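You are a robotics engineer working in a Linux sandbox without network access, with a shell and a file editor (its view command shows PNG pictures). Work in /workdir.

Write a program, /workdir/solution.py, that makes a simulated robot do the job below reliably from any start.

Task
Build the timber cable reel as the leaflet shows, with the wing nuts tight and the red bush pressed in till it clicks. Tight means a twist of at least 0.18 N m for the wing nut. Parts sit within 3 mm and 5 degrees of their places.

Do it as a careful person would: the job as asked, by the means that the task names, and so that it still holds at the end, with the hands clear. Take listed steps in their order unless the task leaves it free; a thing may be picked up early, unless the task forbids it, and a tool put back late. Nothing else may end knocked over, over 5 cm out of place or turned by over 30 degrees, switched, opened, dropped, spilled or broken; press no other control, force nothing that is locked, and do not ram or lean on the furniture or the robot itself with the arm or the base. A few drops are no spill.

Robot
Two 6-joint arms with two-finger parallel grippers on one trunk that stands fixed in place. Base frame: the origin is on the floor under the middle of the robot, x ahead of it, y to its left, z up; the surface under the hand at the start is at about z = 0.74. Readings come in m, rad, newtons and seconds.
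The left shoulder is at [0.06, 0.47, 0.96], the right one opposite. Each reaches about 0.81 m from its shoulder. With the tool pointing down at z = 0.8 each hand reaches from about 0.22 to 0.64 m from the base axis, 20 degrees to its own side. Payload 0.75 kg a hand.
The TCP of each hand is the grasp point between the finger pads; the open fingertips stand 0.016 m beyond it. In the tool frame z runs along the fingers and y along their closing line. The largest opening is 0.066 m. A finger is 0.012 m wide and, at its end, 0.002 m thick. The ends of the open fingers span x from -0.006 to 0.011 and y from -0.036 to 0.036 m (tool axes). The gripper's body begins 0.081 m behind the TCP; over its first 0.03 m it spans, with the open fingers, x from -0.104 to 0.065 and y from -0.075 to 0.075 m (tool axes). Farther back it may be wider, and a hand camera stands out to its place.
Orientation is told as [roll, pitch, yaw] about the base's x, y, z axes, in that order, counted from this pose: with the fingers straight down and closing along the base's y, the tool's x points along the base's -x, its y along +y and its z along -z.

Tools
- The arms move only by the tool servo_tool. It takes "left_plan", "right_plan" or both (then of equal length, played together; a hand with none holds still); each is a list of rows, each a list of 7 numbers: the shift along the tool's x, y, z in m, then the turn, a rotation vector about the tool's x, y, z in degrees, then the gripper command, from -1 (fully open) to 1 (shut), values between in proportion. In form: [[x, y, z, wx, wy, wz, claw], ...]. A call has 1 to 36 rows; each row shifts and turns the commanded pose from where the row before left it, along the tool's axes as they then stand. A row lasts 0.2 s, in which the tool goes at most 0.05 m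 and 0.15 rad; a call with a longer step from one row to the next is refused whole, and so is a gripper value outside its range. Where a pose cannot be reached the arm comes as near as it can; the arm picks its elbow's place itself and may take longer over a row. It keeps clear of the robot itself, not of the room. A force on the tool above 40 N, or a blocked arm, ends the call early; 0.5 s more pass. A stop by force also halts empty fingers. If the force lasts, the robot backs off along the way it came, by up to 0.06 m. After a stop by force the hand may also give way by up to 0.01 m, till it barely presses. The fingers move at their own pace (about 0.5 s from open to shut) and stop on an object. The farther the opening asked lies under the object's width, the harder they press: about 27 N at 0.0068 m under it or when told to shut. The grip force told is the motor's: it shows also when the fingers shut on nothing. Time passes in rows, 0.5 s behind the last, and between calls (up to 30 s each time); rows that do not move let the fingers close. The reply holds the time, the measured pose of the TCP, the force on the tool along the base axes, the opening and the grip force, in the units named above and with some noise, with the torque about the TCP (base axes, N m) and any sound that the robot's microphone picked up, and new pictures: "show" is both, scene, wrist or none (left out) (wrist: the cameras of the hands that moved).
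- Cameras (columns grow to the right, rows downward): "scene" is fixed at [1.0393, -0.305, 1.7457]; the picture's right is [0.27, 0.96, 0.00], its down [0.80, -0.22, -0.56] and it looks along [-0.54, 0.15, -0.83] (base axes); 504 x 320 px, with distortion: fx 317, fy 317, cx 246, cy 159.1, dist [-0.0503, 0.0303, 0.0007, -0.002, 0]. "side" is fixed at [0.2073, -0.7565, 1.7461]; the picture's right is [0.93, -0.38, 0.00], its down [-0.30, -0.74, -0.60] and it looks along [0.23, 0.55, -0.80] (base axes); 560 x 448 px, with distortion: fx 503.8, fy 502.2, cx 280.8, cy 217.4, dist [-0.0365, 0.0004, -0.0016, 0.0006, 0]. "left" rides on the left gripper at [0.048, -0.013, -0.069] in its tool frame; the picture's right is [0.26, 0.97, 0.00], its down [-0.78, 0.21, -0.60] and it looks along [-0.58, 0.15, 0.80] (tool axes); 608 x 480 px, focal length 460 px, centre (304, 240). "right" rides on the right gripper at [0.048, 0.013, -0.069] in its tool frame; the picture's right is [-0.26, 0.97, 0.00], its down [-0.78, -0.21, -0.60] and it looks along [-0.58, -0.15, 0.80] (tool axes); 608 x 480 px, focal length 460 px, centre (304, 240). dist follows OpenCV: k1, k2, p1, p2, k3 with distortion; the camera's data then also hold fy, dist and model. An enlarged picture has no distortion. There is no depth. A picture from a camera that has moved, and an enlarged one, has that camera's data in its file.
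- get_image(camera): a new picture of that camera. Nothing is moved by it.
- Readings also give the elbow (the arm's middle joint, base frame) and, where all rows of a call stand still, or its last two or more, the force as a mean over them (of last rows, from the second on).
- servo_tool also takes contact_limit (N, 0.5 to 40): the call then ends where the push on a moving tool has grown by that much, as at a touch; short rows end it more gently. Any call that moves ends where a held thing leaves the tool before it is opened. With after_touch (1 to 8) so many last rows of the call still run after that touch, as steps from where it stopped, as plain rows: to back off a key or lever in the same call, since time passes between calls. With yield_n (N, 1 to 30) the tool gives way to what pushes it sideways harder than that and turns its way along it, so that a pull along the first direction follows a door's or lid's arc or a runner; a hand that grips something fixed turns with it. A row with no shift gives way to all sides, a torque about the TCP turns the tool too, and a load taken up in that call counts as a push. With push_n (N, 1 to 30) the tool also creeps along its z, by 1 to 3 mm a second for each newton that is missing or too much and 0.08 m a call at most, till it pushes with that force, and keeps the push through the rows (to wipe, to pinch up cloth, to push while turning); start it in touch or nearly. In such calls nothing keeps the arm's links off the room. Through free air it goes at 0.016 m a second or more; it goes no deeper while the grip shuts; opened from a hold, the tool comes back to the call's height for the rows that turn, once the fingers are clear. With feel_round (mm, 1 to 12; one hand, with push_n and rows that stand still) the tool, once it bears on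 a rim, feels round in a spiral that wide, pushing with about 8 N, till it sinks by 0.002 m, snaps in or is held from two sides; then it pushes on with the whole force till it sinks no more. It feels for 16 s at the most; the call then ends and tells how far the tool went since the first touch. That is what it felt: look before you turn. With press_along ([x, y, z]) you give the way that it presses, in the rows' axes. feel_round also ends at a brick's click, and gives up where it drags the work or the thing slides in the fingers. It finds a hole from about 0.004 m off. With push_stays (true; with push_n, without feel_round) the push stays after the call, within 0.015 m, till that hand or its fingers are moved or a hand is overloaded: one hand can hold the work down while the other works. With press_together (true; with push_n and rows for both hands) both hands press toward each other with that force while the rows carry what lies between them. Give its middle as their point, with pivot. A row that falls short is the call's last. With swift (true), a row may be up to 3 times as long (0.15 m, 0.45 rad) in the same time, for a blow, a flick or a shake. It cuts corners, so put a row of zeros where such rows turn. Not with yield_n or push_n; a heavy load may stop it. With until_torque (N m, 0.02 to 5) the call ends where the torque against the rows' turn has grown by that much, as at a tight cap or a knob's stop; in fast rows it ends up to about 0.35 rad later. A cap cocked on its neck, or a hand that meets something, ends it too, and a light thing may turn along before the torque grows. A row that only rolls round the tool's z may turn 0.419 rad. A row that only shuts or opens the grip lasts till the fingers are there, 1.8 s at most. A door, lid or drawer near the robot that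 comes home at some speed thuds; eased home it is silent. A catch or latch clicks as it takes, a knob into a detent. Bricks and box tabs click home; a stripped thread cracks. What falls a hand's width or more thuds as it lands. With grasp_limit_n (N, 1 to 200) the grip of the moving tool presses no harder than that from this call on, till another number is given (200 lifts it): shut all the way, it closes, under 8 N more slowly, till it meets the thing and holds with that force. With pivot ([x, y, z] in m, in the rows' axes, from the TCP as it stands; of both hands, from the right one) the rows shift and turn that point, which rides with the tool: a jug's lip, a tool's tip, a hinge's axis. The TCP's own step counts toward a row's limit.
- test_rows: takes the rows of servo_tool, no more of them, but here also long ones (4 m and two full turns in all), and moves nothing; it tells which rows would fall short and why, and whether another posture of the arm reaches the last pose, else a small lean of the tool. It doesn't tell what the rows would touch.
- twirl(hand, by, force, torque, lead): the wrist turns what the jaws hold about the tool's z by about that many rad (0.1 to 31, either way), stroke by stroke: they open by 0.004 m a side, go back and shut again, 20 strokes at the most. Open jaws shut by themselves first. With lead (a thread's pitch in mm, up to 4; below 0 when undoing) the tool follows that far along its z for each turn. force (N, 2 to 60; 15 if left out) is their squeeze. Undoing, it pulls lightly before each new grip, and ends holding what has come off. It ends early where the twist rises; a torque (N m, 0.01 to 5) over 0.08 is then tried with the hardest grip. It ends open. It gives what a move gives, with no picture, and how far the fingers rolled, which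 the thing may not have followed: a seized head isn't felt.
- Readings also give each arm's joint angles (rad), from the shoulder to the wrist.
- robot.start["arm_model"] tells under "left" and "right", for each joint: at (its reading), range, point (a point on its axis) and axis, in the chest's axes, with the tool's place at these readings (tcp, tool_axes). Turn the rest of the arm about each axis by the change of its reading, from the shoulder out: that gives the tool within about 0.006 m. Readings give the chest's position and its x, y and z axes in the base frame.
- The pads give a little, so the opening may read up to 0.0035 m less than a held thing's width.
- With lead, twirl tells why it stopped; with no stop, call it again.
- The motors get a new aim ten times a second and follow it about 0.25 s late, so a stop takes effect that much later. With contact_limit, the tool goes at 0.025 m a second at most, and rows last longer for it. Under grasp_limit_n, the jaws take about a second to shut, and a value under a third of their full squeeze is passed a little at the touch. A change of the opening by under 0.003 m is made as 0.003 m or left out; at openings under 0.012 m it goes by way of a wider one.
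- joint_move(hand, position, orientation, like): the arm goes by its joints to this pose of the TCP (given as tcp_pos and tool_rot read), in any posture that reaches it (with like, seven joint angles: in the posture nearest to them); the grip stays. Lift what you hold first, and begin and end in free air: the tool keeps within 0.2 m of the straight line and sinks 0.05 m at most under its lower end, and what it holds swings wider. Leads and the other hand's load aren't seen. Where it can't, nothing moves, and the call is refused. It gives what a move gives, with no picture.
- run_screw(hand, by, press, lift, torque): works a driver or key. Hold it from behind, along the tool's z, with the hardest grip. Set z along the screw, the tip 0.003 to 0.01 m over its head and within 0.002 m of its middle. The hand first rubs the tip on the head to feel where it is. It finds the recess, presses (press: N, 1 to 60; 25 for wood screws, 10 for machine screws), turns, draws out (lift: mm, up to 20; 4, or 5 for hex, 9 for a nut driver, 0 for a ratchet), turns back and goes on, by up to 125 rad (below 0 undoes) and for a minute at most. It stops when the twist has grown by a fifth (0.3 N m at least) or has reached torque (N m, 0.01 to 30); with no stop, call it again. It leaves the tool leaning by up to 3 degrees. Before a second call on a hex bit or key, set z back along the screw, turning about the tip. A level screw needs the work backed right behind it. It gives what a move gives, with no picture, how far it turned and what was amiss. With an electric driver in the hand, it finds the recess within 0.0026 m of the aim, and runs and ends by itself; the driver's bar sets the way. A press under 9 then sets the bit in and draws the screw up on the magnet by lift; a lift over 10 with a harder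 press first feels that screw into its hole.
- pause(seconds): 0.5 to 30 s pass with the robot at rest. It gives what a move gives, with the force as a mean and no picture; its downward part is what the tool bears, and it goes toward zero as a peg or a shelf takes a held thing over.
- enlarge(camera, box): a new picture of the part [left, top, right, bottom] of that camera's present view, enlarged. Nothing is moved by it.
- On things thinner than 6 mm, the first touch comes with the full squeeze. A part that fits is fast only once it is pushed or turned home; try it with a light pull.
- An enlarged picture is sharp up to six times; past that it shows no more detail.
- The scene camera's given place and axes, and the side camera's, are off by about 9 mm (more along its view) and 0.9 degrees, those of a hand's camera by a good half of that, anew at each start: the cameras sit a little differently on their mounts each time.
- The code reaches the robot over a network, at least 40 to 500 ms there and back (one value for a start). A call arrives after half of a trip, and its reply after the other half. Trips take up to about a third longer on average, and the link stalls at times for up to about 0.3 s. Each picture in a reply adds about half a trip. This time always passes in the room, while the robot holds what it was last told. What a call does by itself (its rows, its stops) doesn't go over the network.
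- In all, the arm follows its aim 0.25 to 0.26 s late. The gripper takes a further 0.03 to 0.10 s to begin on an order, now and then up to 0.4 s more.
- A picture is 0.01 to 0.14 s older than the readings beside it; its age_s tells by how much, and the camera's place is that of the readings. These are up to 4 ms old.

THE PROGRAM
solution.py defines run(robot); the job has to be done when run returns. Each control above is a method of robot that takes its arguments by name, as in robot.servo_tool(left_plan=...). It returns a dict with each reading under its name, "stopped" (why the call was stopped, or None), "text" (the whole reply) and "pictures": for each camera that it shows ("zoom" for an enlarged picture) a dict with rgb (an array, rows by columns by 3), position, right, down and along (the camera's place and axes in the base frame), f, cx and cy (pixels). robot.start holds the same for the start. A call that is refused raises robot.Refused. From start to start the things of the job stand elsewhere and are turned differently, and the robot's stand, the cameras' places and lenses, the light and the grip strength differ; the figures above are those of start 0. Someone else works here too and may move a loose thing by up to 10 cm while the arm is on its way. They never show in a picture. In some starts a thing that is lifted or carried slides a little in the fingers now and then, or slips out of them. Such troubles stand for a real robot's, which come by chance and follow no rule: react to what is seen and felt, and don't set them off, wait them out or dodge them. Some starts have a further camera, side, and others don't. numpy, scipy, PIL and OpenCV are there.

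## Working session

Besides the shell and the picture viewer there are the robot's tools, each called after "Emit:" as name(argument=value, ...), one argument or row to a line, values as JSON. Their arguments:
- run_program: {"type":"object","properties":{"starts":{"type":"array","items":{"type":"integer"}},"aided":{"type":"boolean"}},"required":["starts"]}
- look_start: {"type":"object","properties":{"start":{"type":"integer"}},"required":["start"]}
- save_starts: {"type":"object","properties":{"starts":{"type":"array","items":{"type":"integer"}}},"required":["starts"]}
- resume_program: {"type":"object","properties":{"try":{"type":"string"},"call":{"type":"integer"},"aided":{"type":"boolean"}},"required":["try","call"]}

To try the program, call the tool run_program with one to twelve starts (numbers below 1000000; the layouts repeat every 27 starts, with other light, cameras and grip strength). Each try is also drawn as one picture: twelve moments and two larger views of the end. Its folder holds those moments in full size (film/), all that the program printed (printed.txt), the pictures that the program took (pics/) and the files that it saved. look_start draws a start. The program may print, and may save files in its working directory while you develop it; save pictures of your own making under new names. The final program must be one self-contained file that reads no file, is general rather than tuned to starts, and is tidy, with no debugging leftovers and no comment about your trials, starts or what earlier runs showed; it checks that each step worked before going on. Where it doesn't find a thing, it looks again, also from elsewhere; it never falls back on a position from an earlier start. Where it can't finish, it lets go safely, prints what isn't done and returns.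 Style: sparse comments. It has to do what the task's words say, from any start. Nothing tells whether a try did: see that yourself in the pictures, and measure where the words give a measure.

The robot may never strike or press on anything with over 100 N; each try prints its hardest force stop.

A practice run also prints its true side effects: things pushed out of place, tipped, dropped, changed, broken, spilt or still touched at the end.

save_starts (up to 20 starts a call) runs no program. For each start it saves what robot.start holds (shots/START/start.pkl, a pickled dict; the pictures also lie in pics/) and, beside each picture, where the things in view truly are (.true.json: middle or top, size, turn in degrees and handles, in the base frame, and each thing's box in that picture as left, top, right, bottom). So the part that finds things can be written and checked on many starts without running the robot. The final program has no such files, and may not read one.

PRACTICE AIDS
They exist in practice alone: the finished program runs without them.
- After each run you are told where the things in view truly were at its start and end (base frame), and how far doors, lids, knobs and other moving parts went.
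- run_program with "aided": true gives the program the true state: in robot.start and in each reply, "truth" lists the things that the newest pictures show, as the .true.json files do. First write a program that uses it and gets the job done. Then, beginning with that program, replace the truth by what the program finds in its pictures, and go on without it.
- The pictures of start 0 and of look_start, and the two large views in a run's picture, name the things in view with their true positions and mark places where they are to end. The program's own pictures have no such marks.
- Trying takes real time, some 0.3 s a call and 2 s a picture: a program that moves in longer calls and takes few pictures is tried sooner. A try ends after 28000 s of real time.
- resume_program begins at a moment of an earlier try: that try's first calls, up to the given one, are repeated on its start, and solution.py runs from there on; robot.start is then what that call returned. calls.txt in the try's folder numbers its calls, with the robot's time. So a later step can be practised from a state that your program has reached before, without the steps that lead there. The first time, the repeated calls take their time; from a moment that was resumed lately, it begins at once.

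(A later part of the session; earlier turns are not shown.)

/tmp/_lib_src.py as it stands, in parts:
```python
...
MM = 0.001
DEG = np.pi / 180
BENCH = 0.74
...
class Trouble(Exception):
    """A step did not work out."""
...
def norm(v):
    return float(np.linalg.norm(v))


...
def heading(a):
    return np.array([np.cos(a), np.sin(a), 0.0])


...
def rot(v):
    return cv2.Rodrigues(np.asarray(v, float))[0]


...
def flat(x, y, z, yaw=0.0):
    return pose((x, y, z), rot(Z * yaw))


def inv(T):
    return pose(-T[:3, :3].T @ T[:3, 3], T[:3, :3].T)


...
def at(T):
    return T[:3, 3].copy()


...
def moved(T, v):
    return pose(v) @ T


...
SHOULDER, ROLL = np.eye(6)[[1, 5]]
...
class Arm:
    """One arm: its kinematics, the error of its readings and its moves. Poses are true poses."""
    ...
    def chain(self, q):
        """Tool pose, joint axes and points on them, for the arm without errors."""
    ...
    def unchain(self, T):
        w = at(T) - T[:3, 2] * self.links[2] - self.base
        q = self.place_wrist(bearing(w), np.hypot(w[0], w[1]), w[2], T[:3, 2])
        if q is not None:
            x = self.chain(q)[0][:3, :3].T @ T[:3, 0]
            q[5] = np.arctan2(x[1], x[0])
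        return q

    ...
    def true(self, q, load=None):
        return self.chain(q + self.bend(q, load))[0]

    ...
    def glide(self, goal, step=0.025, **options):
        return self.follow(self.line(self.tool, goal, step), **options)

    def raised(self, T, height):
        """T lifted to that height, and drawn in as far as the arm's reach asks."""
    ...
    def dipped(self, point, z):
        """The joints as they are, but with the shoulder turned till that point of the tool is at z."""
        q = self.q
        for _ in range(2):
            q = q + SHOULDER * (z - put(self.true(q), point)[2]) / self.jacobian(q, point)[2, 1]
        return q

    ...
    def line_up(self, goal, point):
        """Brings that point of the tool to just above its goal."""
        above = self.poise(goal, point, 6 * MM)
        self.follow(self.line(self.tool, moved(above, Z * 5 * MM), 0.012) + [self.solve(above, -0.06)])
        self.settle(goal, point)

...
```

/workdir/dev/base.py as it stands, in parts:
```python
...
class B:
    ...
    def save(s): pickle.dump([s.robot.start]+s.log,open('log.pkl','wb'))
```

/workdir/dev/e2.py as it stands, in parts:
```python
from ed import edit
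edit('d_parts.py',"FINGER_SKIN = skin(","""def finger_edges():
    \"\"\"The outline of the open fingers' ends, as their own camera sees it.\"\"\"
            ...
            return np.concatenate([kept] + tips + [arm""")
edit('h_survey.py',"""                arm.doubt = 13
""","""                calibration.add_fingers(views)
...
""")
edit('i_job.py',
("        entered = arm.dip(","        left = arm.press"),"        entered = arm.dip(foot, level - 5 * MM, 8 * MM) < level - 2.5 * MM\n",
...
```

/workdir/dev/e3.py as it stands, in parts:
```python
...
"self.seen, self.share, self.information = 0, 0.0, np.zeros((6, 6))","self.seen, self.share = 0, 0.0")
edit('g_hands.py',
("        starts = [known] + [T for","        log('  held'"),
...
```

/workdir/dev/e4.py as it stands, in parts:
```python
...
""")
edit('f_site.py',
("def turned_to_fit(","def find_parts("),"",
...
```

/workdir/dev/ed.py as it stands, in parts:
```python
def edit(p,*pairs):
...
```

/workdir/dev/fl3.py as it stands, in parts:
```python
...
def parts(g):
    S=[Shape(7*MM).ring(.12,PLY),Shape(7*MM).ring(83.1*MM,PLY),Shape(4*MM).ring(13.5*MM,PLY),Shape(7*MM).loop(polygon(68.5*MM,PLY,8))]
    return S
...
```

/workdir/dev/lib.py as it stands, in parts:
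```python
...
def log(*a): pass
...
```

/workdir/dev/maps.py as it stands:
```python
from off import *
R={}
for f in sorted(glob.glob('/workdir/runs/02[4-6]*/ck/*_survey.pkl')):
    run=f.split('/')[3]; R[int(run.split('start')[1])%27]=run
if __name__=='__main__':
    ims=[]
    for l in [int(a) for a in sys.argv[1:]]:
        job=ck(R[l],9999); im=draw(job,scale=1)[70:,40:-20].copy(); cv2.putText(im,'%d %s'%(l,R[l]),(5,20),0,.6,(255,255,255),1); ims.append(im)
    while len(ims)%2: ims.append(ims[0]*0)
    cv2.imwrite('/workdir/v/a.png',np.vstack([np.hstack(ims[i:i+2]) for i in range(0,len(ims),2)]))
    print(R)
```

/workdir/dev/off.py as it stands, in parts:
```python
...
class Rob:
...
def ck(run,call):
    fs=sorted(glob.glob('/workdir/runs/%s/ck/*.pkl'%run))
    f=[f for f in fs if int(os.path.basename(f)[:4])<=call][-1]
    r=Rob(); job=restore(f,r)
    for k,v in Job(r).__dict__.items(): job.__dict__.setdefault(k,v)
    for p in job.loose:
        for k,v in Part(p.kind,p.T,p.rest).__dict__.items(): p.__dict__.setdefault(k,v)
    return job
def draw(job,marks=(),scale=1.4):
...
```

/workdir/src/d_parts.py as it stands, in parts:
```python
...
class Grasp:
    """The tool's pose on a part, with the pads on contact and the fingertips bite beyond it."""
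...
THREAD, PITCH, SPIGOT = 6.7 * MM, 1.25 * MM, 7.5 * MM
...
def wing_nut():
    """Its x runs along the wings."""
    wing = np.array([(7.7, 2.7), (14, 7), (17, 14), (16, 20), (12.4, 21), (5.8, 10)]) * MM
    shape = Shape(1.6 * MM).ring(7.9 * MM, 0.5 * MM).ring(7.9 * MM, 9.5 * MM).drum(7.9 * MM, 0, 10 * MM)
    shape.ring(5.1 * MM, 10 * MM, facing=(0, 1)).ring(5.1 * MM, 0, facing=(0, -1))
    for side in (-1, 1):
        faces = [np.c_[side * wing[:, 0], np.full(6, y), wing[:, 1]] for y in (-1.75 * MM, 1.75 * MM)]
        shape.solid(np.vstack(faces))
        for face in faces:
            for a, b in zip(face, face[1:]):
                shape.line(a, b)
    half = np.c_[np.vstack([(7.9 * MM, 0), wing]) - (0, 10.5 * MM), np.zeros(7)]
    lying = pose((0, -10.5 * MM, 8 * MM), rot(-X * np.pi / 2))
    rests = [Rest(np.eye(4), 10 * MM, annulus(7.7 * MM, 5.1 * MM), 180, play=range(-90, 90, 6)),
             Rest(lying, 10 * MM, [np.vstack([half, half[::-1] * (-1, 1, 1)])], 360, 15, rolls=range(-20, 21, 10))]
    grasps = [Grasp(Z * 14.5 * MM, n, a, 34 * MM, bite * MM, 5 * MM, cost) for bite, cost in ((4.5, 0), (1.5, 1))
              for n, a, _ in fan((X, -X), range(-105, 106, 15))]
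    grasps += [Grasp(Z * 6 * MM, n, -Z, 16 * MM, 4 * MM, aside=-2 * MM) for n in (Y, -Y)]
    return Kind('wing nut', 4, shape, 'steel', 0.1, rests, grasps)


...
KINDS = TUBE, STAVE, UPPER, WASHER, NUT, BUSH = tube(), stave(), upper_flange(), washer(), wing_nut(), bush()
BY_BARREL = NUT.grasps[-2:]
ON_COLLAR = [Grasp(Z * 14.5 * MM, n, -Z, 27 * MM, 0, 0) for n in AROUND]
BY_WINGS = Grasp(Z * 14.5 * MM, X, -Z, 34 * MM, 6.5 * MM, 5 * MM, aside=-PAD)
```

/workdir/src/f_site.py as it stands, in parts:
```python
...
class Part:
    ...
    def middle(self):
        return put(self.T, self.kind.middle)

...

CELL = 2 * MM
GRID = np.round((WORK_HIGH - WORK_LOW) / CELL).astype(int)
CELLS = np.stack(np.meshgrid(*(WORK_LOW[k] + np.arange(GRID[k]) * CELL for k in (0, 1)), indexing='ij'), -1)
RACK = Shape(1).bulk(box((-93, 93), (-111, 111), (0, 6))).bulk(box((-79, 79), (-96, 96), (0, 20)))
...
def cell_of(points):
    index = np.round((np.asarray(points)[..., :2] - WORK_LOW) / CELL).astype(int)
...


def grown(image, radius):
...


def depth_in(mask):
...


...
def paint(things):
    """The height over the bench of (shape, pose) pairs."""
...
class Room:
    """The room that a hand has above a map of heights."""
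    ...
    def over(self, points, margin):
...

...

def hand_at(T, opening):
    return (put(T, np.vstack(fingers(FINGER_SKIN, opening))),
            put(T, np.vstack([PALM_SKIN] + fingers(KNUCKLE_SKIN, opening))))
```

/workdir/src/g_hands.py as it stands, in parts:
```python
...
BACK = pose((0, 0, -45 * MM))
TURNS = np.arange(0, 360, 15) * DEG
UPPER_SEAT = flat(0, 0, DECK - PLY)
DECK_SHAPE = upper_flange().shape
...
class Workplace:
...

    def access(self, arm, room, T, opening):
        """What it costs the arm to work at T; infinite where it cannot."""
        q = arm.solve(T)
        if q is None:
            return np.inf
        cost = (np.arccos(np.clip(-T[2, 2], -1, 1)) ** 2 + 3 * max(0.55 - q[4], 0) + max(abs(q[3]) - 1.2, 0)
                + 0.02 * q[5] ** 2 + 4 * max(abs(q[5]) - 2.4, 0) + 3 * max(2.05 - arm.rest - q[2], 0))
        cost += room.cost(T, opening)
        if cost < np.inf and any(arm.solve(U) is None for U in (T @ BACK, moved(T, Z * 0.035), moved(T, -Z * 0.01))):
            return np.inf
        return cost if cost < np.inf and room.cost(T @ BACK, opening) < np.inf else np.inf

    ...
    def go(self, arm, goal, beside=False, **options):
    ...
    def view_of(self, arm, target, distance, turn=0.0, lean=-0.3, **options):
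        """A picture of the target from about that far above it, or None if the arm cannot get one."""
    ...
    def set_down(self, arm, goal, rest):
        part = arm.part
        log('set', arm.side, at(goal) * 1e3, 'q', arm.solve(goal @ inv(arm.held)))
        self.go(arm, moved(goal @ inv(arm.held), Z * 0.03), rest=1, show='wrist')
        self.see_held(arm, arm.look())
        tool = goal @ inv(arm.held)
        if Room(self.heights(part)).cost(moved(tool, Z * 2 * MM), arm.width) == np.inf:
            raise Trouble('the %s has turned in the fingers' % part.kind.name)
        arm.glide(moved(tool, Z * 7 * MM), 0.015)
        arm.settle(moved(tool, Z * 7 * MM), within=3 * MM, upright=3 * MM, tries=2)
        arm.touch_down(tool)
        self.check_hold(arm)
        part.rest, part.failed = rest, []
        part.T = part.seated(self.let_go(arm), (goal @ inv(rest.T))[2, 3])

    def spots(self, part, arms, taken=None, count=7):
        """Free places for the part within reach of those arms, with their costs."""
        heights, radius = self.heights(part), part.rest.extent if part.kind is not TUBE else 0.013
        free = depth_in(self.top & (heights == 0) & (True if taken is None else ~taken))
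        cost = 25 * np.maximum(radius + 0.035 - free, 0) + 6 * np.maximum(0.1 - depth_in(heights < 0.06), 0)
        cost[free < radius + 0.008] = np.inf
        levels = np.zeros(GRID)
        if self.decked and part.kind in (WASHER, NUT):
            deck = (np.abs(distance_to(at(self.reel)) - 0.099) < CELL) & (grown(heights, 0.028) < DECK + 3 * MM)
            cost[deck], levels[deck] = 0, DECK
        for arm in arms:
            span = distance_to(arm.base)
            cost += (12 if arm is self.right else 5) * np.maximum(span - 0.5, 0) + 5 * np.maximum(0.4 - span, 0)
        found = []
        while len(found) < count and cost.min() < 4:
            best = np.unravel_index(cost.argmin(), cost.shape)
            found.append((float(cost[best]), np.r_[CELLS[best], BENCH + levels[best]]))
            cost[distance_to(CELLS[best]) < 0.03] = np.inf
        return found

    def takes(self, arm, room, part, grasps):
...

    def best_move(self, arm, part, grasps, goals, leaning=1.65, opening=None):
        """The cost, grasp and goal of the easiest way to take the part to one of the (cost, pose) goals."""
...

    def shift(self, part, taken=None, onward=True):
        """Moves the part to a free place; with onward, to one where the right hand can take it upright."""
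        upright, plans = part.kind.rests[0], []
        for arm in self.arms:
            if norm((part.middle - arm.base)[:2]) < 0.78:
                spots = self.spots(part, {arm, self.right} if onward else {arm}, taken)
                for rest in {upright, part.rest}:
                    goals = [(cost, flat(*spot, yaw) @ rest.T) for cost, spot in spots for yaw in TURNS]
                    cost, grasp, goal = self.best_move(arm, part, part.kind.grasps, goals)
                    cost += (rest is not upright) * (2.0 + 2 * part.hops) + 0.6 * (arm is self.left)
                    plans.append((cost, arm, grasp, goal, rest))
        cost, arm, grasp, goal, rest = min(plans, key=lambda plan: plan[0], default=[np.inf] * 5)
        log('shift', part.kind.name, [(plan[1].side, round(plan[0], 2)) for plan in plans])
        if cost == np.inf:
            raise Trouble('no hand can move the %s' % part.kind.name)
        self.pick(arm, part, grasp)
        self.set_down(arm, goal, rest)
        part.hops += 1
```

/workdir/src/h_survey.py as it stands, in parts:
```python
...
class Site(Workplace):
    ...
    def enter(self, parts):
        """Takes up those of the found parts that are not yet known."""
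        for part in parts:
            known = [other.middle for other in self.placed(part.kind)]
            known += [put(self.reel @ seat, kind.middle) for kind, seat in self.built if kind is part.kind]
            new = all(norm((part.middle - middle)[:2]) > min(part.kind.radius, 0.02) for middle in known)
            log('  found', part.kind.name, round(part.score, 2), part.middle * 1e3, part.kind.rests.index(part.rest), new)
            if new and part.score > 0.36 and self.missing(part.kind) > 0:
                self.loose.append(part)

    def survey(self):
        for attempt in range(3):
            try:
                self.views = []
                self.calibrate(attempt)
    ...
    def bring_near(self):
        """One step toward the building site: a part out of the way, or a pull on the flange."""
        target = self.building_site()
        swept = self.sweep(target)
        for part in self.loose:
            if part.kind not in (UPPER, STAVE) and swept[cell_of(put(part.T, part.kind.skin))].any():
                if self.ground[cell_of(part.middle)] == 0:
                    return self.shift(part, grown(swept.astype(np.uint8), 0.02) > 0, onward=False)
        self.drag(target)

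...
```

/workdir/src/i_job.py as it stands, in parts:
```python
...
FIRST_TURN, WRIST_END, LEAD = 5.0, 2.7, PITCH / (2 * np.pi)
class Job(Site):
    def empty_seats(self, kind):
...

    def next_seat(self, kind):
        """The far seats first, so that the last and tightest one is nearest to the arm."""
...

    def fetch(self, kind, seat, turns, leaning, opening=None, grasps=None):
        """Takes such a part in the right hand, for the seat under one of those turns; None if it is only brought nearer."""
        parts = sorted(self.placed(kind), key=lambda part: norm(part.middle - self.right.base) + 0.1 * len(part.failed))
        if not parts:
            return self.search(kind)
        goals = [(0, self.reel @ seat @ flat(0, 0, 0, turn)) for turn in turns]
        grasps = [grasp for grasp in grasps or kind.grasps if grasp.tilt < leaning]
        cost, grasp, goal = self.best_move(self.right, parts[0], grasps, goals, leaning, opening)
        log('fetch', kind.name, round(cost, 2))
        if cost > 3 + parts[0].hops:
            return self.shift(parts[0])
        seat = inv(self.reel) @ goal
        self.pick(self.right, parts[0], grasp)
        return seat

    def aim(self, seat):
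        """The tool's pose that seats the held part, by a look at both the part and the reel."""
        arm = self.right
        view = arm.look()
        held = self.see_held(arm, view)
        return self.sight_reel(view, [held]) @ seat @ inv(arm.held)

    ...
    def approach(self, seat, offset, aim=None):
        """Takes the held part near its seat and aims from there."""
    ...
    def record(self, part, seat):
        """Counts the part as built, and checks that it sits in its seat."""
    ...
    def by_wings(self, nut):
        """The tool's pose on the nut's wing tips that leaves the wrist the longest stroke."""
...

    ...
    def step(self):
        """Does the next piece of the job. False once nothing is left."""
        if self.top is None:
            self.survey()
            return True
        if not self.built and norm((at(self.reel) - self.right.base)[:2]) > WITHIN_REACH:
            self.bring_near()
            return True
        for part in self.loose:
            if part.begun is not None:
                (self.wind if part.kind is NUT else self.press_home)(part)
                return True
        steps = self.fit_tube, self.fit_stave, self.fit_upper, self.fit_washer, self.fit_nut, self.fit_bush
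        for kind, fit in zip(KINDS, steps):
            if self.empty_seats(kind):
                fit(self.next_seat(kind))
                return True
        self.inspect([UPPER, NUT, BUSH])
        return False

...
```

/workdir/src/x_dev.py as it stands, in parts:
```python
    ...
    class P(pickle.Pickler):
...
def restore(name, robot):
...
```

View /workdir/v/a.png

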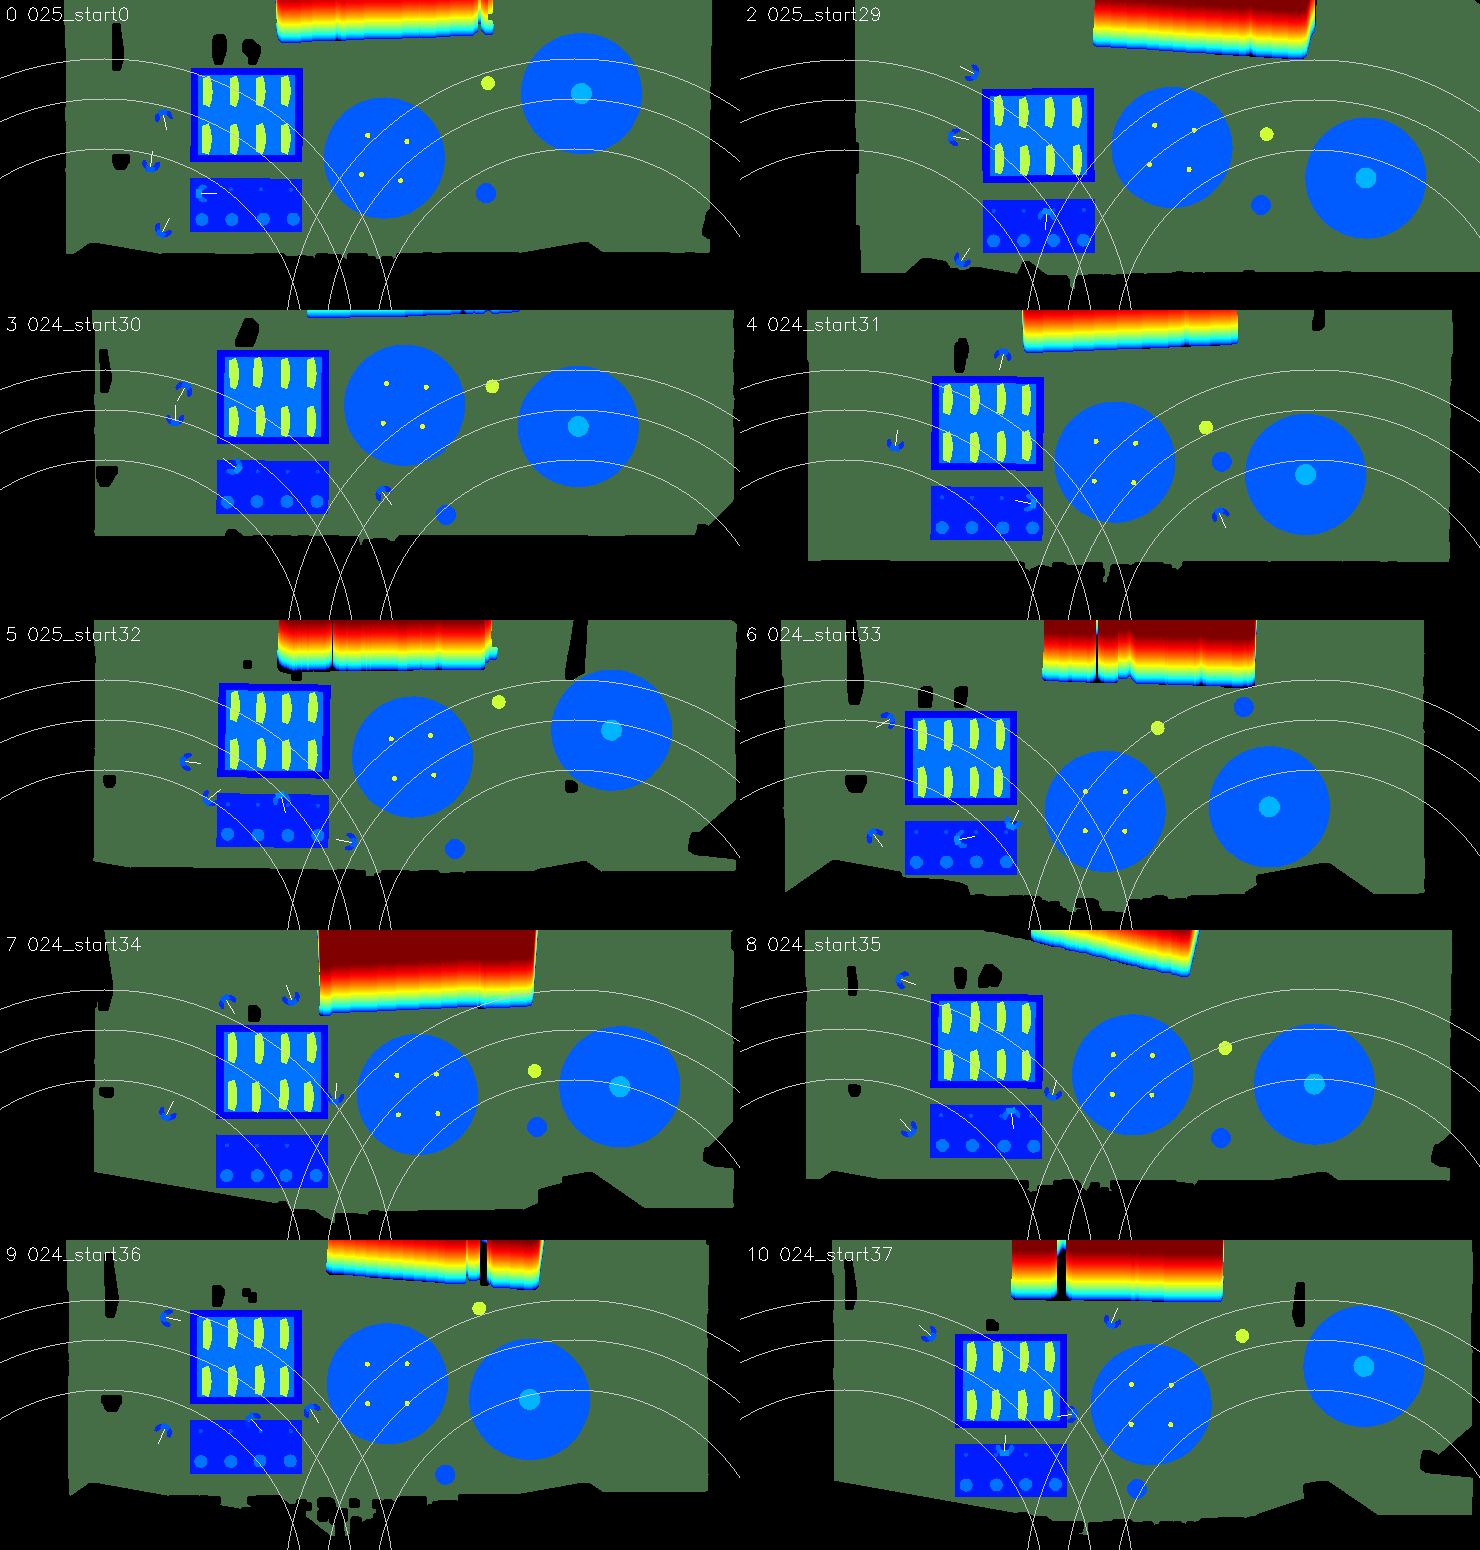

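```bash
cd /workdir/dev; cat > e1.py <<'E'
from ed import edit
edit('d_parts.py',
"""    grasps += [Grasp(Z * 6 * MM, n, -Z, 16 * MM, 4 * MM, aside=-2 * MM) for n in (Y, -Y)]
""",
"""    # A lying nut that is hemmed in is taken by the barrel's ends, one finger between the wings.
    grasps += [Grasp(np.array([0, -4.5, 5]) * MM, n, rot(Z * tilt) @ Y, 10 * MM, (3 - 2.5 * abs(tilt)) * MM, 5 * MM, 1.5)
               for n in (Z, -Z) for tilt in np.arange(-50, 51, 10) * DEG]
    grasps += [Grasp(Z * 6 * MM, n, -Z, 16 * MM, 4 * MM, aside=-2 * MM) for n in (Y, -Y)]
""")
edit('f_site.py',
"""def hand_at(T, opening):""",
"""def meets_trunk(T, opening):
    return T[0, 3] < 0.34 and (np.vstack(hand_at(T, opening))[:, ::2] < TRUNK_EDGE).all(1).any()


def hand_at(T, opening):""",
"""CELL = 2 * MM
""","""CELL = 2 * MM
TRUNK_EDGE = np.array([0.189, 0.854])
""")
edit('g_hands.py',
"""        if q is None:
            return np.inf
        cost = (np.arccos""","""        if q is None or meets_trunk(arm.chain(q)[0], opening):
            return np.inf
        cost = (np.arccos""",
"""    def access(self, arm""","""    def final_heights(self, without=None):
        \"\"\"The heights once the upper flange is on.\"\"\"
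        things = [(part.kind.shape, part.T) for part in self.loose if part is not without and part.kind in SMALL]
        return np.maximum(self.ground, paint(things + [(DECK_SHAPE, self.reel @ UPPER_SEAT)]))

    def access(self, arm""",
"""        heights, radius = self.heights(part), part.rest.extent if part.kind is not TUBE else 0.013
""","""        heights, radius = self.heights(part), part.rest.extent if part.kind is not TUBE else 0.013
        if part.kind in SMALL and taken is None:
            heights = np.maximum(heights, self.final_heights(part))
""",
"""        tool = goal @ inv(arm.held)
        if Room(self.heights(part)).cost(moved(tool, Z * 2 * MM), arm.width) == np.inf:
            raise Trouble('the %s has turned in the fingers' % part.kind.name)
""","""        tool, room = goal @ inv(arm.held), Room(self.heights(part))
        tool = moved(tool, Z * np.clip(-room.over(hand_at(tool, arm.grasp.opening)[0], 2), 0, 5 * MM))
        if room.cost(moved(tool, Z * 2 * MM), arm.width) == np.inf:
            raise Trouble('the %s has turned in the fingers' % part.kind.name)
""",
("    def shift(self, part", None),
'''    def plan_shift(self, part, taken=None):
        """The best way to move the part to a free place where the right hand can take it, or just off the taken cells."""
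        upright, plans = part.kind.rests[0], []
        for arm in self.arms:
            if norm((part.middle - arm.base)[:2]) < 0.8:
                spots = self.spots(part, {arm, self.right} if taken is None else {arm}, taken)
                for rest in {upright, part.rest}:
                    goals = [(cost, flat(*spot, yaw) @ rest.T) for cost, spot in spots for yaw in TURNS]
                    cost, grasp, goal = self.best_move(arm, part, part.kind.grasps, goals)
                    cost += (rest is not upright) * (2.0 + 2 * part.hops) + 0.6 * (arm is self.left)
                    plans += [(cost, arm, grasp, goal, rest)] * (cost < np.inf)
        log('shift', part.kind.name, [(plan[1].side, round(plan[0], 2)) for plan in plans])
        return min(plans, key=lambda plan: plan[0])[1:] if plans else None

    def shift(self, part, taken=None):
        """Moves the part to a better place. False if there is no way to."""
        plan = self.plan_shift(part, taken)
        if plan:
            arm, grasp, goal, rest = plan
            self.pick(arm, part, grasp)
            self.set_down(arm, goal, rest)
            part.hops += 1
        return bool(plan)

    def free_hemmed_in(self):
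        """Moves a small part that the finished reel would make hard to get at. False if there is none."""
        def effort(part, heights):
            room = Room(heights)
            return min([cost for arm in self.arms for cost, _ in self.takes(arm, room, part, part.kind.grasps)] + [9])

        for part in self.loose:
            if part.kind in SMALL and part.hops + len(part.failed) < 2:
                later = effort(part, self.final_heights(part))
                if later > 2.2 and effort(part, self.heights(part)) < later - 1 and self.shift(part):
                    return True
        return False
''')
edit('d_parts.py',"BY_BARREL = NUT","SMALL = WASHER, NUT, BUSH\nBY_BARREL = NUT")
edit('h_survey.py',"""                if self.ground[cell_of(part.middle)] == 0:
                    return self.shift(part, grown(swept.astype(np.uint8), 0.02) > 0, onward=False)
""","""                if self.ground[cell_of(part.middle)] == 0 and self.shift(part, grown(swept.astype(np.uint8), 0.02) > 0):
                    return
""")
edit('i_job.py',
("        cost, grasp, goal = self.best_move(self.right, parts[0]","    def aim(self"),
"""        for part in parts:
            cost, grasp, goal = self.best_move(self.right, part, grasps, goals, leaning, opening)
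            log('fetch', kind.name, round(cost, 2))
            if cost > 3 + part.hops and self.shift(part):
                return None
            if cost < np.inf:
                seat = inv(self.reel) @ goal
                self.pick(self.right, part, grasp)
                return seat
        raise Trouble('no hand can move the %s' % kind.name)

""",
"""            if self.empty_seats(kind):
                fit(self.next_seat(kind))
""","""            if self.empty_seats(kind):
                if kind not in (TUBE, UPPER) or not self.free_hemmed_in():
                    fit(self.next_seat(kind))
""")
E
python3 e1.py
cat > dry.py <<'E'
"""Kinematic dry run of the planner over survey checkpoints."""
from maps import *
import off,lib,multiprocessing,traceback
EV=[]
def _log(*a):
    if a[0] in('pick','set','TROUBLE','fetch','shift','site','drag'): EV.append(a)
lib.log=_log
def follow(s,path,**k):
    path=list(path); s.parked=False
    for q in path:
        if meets_trunk(s.chain(q)[0],s.opening or s._w): EV.append(('TRUNK',s.side,at(s.true(q))*1e3)); break
    if path: s.q=path[-1]
    return True
Arm.follow=follow; Arm.send=lambda s,*a,**k:True; Arm._w=0.007
Arm.width=property(lambda s: s.opening if s.opening>0 else s._w)
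Arm.twist=property(lambda s:0.0)
Arm.settle=lambda s,*a,**k:None
def dip(s,point,z,*a): s.q=s.dipped(point,z); return z
Arm.dip=dip
def press(s,goal,*a): s.glide(goal); return 0
Arm.press=press; Arm.touch_down=press
def roll(s,a,*x,**k): s.q=s.q+ROLL*a; return True
Arm.roll=roll; Arm.look=lambda s:True
_pick=Job.pick
def pick(s,arm,part,grasp): arm._w=grasp.width-1.5*MM; return _pick(s,arm,part,grasp)
Job.pick=pick
_drag=Job.drag
def drag(s,t): s.right._w=.007; return _drag(s,t)
Job.drag=drag
Job.see=lambda s,v,part,*a:part.T
Job.see_reel=lambda s,*a,**k:s.reel
Job.see_held=lambda s,arm,v:(None,None)
Job.confirm=lambda s,*a:None
Job.find_reel=lambda s:s.view_of(s.right,at(s.reel),.36)
def aside(s,seat):
    if s.view_of(s.left, at(s.reel) + Z * 0.07, 0.36, lean=0.6, beside=True) is None: EV.append(('NOASIDE',))
    return s.reel@seat@inv(s.right.held)
Job.aim_from_aside=aside
def start_nut(s,seat):
    arm=s.right; seats = [moved(seat, Z * THREAD) @ flat(0, 0, 0, turn) for turn in TURNS]
    seat = min(seats, key=lambda seat: abs(arm.unchain(s.reel @ seat @ inv(arm.held))[5] + FIRST_TURN / 2))
    g=s.approach(seat,Z*.025); arm.line_up(g,at(arm.held)); return seat
Job.start_nut=start_nut
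def wind(s,nut):
    arm=s.right; nut.T,arm.opening=s.reel@nut.begun,BY_WINGS.opening
    s.go(arm,s.by_wings(nut)@BACK); arm.glide(s.by_wings(nut)); arm.glide(arm.raised(arm.tool@BACK,0)); s.record(nut,moved(nut.begun,-Z*THREAD))
Job.wind=wind
Job.press_home=lambda s,b:s.record(b,b.begun)
def scatter(job,rng,kinds):
    for p in job.loose:
        if p.kind in kinds:
            h=job.heights(p); free=depth_in(job.top&(h==0))
            for _ in range(500):
                if p.kind is NUT: xy=np.array([rng.uniform(.24,.7),rng.uniform(-.5,.45)])
                else: xy=p.middle[:2]+heading(rng.uniform(0,7))[:2]*rng.uniform(.03,.1)
                if free[cell_of(xy)]>(p.rest.extent+2*MM) and min(norm(xy-a.base[:2]) for a in job.arms)<.68 and xy[0]>.23:
                    p.T=flat(*xy,BENCH,rng.uniform(0,7))@p.rest.T; break
def one(arg):
    l,seed=arg; del EV[:]; job=ck(R[l],9999); t=time.process_time()
    for a in job.arms: a.parked=False
    if seed: scatter(job,np.random.default_rng(seed*100+l),(NUT,BUSH,TUBE) if seed%2==0 else (NUT,))
    err=None
    try:
        for i in range(90):
            if not job.step(): break
        else: err='loop'
    except Exception as e:
        err=repr(e) if isinstance(e,Trouble) else traceback.format_exc()
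        os.chdir('/tmp'); save(job,'/tmp/dry_%d_%d.pkl'%(l,seed))
    picks=[e for e in EV if e[0]=='pick']
    out='%2d/%d built %2d picks %s cpu %.0f'%(l,seed,len(job.built),' '.join('%s%d'%(k.name[:2],sum(e[2]==k.name for e in picks)) for k in KINDS),time.process_time()-t)
    out+=' '+str([e for e in EV if e[0] in('TRUNK','NOASIDE')][:2] or '')
    if err: out+=' '+err+str([(p.kind.name[:4],np.round(p.middle[:2],3).tolist()) for p in job.loose if p.kind.name in err])
    if os.environ.get('V'): out+='\n'+'\n'.join(' '.join(map(str,e)) for e in EV)
    return out
if __name__=='__main__':
    seeds=[int(s) for s in sys.argv[1].split(',')]; ls=[int(a) for a in sys.argv[2:]] or sorted(R)
    with multiprocessing.Pool(2) as P:
        for o in P.imap(one,[(l,s) for s in seeds for l in ls]): print(o,flush=True)
E
time OMP_NUM_THREADS=1 OPENBLAS_NUM_THREADS=1 python3 dry.py 0 0 2
```

```text
 0/0 built  0 picks tu0 st0 up0 wa0 wi0 bu0 cpu 0  Traceback (most recent call last):
  File "/workdir/dev/dry.py", line 65, in one
    if not job.step(): break
           ~~~~~~~~^^
  File "/tmp/_lib_src.py", line 2201, in step
    self.bring_near()
    ~~~~~~~~~~~~~~~^^
  File "/tmp/_lib_src.py", line 1806, in bring_near
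    if self.ground[cell_of(part.middle)] == 0 and self.shift(part, grown(swept.astype(np.uint8), 0.02) > 0):
                                                  ~~~~~~~~~~^^^^^^^^^^^^^^^^^^^^^^^^^^^^^^^^^^^^^^^^^^^^^^^
  File "/tmp/_lib_src.py", line 1616, in shift
    plan = self.plan_shift(part, taken)
  File "/tmp/_lib_src.py", line 1610, in plan_shift
    plans += [(cost, arm, grasp, goal, rest)] * (cost < np.inf)
             ~~~~~~~~~~~~~~~~~~~~~~~~~~~~~~~~~^~~~~~~~~~~~~~~~~
TypeError: can't multiply sequence by non-int of type 'numpy.bool'
[]
 2/0 built  1 picks tu1 st0 up0 wa0 wi0 bu0 cpu 2  Traceback (most recent call last):
  File "/workdir/dev/dry.py", line 65, in one
    if not job.step(): break
           ~~~~~~~~^^
  File "/tmp/_lib_src.py", line 2211, in step
    fit(self.next_seat(kind))
    ~~~^^^^^^^^^^^^^^^^^^^^^^
  File "/tmp/_lib_src.py", line 2011, in fit_stave
    seat = self.fetch(STAVE, seat, [0], 0.55, 0.025)
  File "/tmp/_lib_src.py", line 1902, in fetch
    if cost > 3 + part.hops and self.shift(part):
                                ~~~~~~~~~~^^^^^^
  File "/tmp/_lib_src.py", line 1616, in shift
    plan = self.plan_shift(part, taken)
  File "/tmp/_lib_src.py", line 1610, in plan_shift
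    plans += [(cost, arm, grasp, goal, rest)] * (cost < np.inf)
             ~~~~~~~~~~~~~~~~~~~~~~~~~~~~~~~~~^~~~~~~~~~~~~~~~~
TypeError: can't multiply sequence by non-int of type 'numpy.bool'
[('stav', [0.535, 0.005]), ('stav', [0.439, 0.058]), ('stav', [0.534, 0.059]), ('stav', [0.534, 0.111]), ('stav', [0.439, 0.004]), ('stav', [0.538, 0.161]), ('stav', [0.441, 0.16]), ('stav', [0.438, 0.109])]
real	0m3.590s
user	0m3.279s
sys	0m0.264s
```

```bash
cd /workdir/dev; sed -i 's/rest)\] \* (cost < np.inf)/rest)] * bool(cost < np.inf)/' ../src/g_hands.py; export OMP_NUM_THREADS=1 OPENBLAS_NUM_THREADS=1; time python3 dry.py 0
```

```text
 0/0 built 19 picks tu1 st16 up1 wa8 wi9 bu2 cpu 14 [('TRUNK', 'right', array([290.33, -96.33, 885.4 ]))]
 1/0 built  7 picks tu1 st12 up0 wa0 wi0 bu0 cpu 4  Traceback (most recent call last):
  File "/workdir/dev/dry.py", line 65, in one
    if not job.step(): break
           ~~~~~~~~^^
  File "/tmp/_lib_src.py", line 2211, in step
    fit(self.next_seat(kind))
    ~~~^^^^^^^^^^^^^^^^^^^^^^
  File "/tmp/_lib_src.py", line 2011, in fit_stave
    seat = self.fetch(STAVE, seat, [0], 0.55, 0.025)
  File "/tmp/_lib_src.py", line 1896, in fetch
    return self.search(kind)
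           ~~~~~~~~~~~^^^^^^
  File "/tmp/_lib_src.py", line 2179, in search
    found = find_parts([view], kind, kind.rests, BENCH + np.array(levels), None, self.on_reel(self.reel))
  File "/tmp/_lib_src.py", line 1180, in find_parts
    for T, match in outline_matches(view, kind, rest, support, window, kind.count + 2):
                    ~~~~~~~~~~~~~~~^^^^^^^^^^^^^^^^^^^^^^^^^^^^^^^^^^^^^^^^^^^^^^^^^^^
  File "/tmp/_lib_src.py", line 1117, in outline_matches
    reach = 1.25 * (view.eye[2] - z)
                    ^^^^^^^^
AttributeError: 'bool' object has no attribute 'eye'
[]
 2/0 built 19 picks tu1 st16 up1 wa6 wi12 bu1 cpu 16 [('TRUNK', 'right', array([ 276.79, -803.97,  767.89]))]
 3/0 built 19 picks tu1 st17 up1 wa8 wi10 bu2 cpu 17 [('TRUNK', 'left', array([331.58, -30.01, 777.28])), ('TRUNK', 'left', array([329.26, -15.24, 796.5 ]))]
 4/0 built 19 picks tu1 st16 up1 wa8 wi9 bu2 cpu 15 
 5/0 built 19 picks tu1 st16 up1 wa7 wi10 bu2 cpu 17 [('TRUNK', 'right', array([284.34, -30.59, 820.73])), ('TRUNK', 'right', array([289.31, -31.92, 789.76]))]
 6/0 built 19 picks tu1 st16 up1 wa8 wi9 bu1 cpu 13 
 7/0 built 17 picks tu1 st16 up1 wa7 wi8 bu0 cpu 15  Trouble('no hand can move the wing nut')[('wing', [0.62, 0.096])]
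 8/0 built 19 picks tu1 st16 up1 wa8 wi12 bu2 cpu 18 [('TRUNK', 'right', array([279.36, -34.  , 817.19])), ('TRUNK', 'right', array([284.51, -34.  , 789.76]))]
 9/0 built 19 picks tu1 st16 up1 wa8 wi11 bu2 cpu 16 [('TRUNK', 'right', array([300.56, -43.08, 877.42]))]
10/0 built 14 picks tu1 st16 up1 wa7 wi64 bu0 cpu 49  loop[]
11/0 built 19 picks tu1 st16 up1 wa8 wi10 bu1 cpu 19 
12/0 built 19 picks tu2 st16 up1 wa7 wi11 bu1 cpu 16 [('TRUNK', 'right', array([283.36, -36.  , 817.19])), ('TRUNK', 'right', array([288.51, -36.  , 789.76]))]
13/0 built 17 picks tu1 st16 up1 wa8 wi6 bu0 cpu 11  Trouble('no hand can move the wing nut')[('wing', [0.67, 0.22])]
14/0 built 19 picks tu1 st16 up1 wa8 wi10 bu2 cpu 12 
15/0 built 19 picks tu1 st16 up1 wa8 wi11 bu1 cpu 16 
16/0 built 19 picks tu1 st16 up1 wa8 wi12 bu2 cpu 16 [('TRUNK', 'right', array([339.21,  60.64, 813.19]))]
17/0 built 17 picks tu1 st16 up1 wa6 wi8 bu0 cpu 13  Trouble('no hand can move the wing nut')[('wing', [0.632, -0.032])]
18/0 built 12 picks tu1 st16 up1 wa2 wi0 bu0 cpu 11  Trouble('no hand can move the washer')[('wash', [0.286, 0.102]), ('wash', [0.286, 0.162])]
19/0 built 19 picks tu1 st16 up1 wa7 wi9 bu2 cpu 14 
20/0 built  1 picks tu1 st88 up0 wa0 wi0 bu1 cpu 26  loop[]
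21/0 built 12 picks tu1 st16 up1 wa2 wi0 bu0 cpu 12  Trouble('no hand can move the washer')[('wash', [0.276, 0.116]), ('wash', [0.275, 0.176])]
22/0 built 19 picks tu1 st16 up1 wa8 wi8 bu1 cpu 12 
23/0 built 17 picks tu1 st16 up1 wa8 wi7 bu0 cpu 12  Trouble('no hand can move the wing nut')[('wing', [0.694, 0.19])]
24/0 built 19 picks tu1 st16 up1 wa8 wi12 bu2 cpu 18 [('TRUNK', 'right', array([ 328.54, -172.55,  874.01])), ('TRUNK', 'right', array([ 314.88, -158.88,  893.89]))]
25/0 built 19 picks tu2 st17 up1 wa8 wi11 bu2 cpu 15 
26/0 built 19 picks tu1 st16 up1 wa8 wi11 bu2 cpu 17 [('TRUNK', 'right', array([288.34,  13.41, 817.19])), ('TRUNK', 'right', array([293.31,  12.08, 789.76]))]
real	4m2.428s
user	7m8.386s
sys	0m6.829s
```

```bash
cd /workdir/dev; cat > dd.py <<'E'
from maps import *
ims=[]
for a in sys.argv[1:]:
    r=Rob(); job=restore('/tmp/dry_%s.pkl'%a,r); im=draw(job,scale=1)[50:,40:-20].copy(); cv2.putText(im,a,(5,20),0,.6,(255,255,255),1); ims.append(im)
while len(ims)%2: ims.append(ims[0]*0)
cv2.imwrite('/workdir/v/a.png',np.vstack([np.hstack(ims[i:i+2]) for i in range(0,len(ims),2)]))
E
python3 dd.py 7_0 10_0 13_0 17_0 18_0 20_0 21_0 23_0
```

```text
Traceback (most recent call last):
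  File "/workdir/dev/dd.py", line 4, in <module>
    r=Rob(); job=restore('/tmp/dry_%s.pkl'%a,r); im=draw(job,scale=1)[50:,40:-20].copy(); cv2.putText(im,a,(5,20),0,.6,(255,255,255),1); ims.append(im)
                 ~~~~~~~^^^^^^^^^^^^^^^^^^^^^^^
  File "<string>", line 25, in restore
FileNotFoundError: [Errno 2] No such file or directory: '/tmp/dry_10_0.pkl'
```

View /workdir/v/a.png

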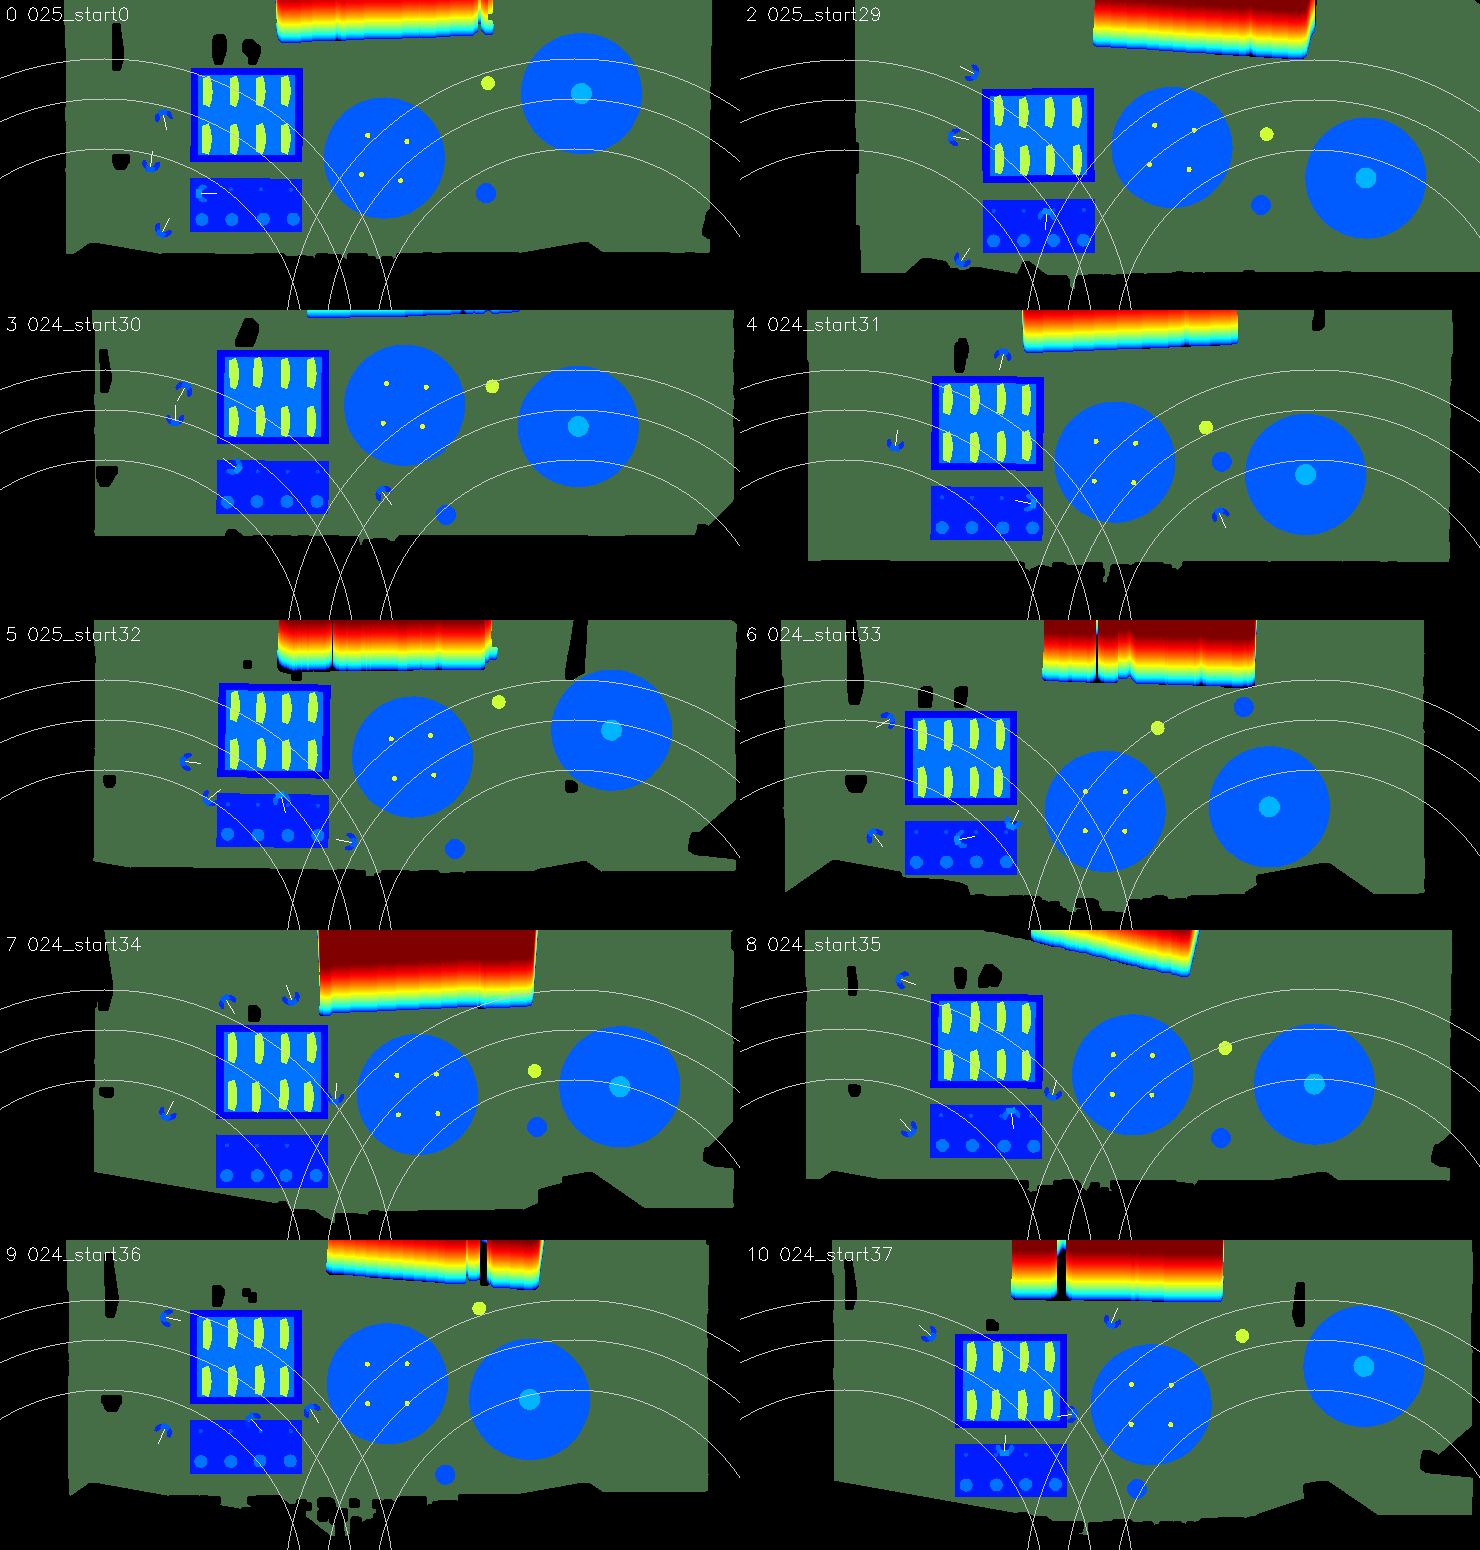

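```bash
cd /workdir/dev; sed -i "s/        else: err='loop'/        else: raise Trouble('loop')/" dry.py; export OMP_NUM_THREADS=1; V=1 python3 dry.py 0 10 20 > /tmp/o.txt; grep -n built /tmp/o.txt; awk '/^10\/0/{f=1} /^20\/0/{f=0} f' /tmp/o.txt | tail -8 | cut -c1-200; tail -8 /tmp/o.txt | cut -c1-200; python3 dd.py 7_0 10_0 13_0 17_0 18_0 20_0 21_0 23_0
```

```text
1:10/0 built 14 picks tu1 st16 up1 wa7 wi64 bu0 cpu 51  Trouble('loop')[]
331:20/0 built  1 picks tu1 st88 up0 wa0 wi0 bu1 cpu 29  Trouble('loop')[]
fetch wing nut inf
shift wing nut [('right', np.float64(127.65)), ('left', np.float64(128.41))]
pick right wing nut [248.  -48.5 748. ] tilt 90 q [ 1.16  0.69  1.58 -0.03  0.89 -1.91]
set right [248.  -48.5 748. ] q [ 1.16  0.69  1.58 -0.03  0.89 -1.91]
fetch wing nut inf
shift wing nut [('right', np.float64(129.65)), ('left', np.float64(130.41))]
pick right wing nut [248.  -48.5 748. ] tilt 90 q [ 1.16  0.69  1.58 -0.03  0.89 -1.91]
set right [248.  -48.5 748. ] q [ 1.16  0.69  1.58 -0.03  0.89 -1.91]
fetch stave inf
shift stave [('right', np.float64(2.23)), ('left', np.float64(1.44))]
pick left stave [214.  10. 740.] tilt 15 q [-1.22  0.79  1.12 -0.04  1.51 -0.16]
set left [214.  10. 740.] q [-1.22  0.79  1.12 -0.04  1.51 -0.16]
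fetch stave inf
shift stave [('right', np.float64(2.23)), ('left', np.float64(1.44))]
pick left stave [214.  10. 740.] tilt 15 q [-1.22  0.79  1.12 -0.04  1.51 -0.16]
set left [214.  10. 740.] q [-1.22  0.79  1.12 -0.04  1.51 -0.16]
```

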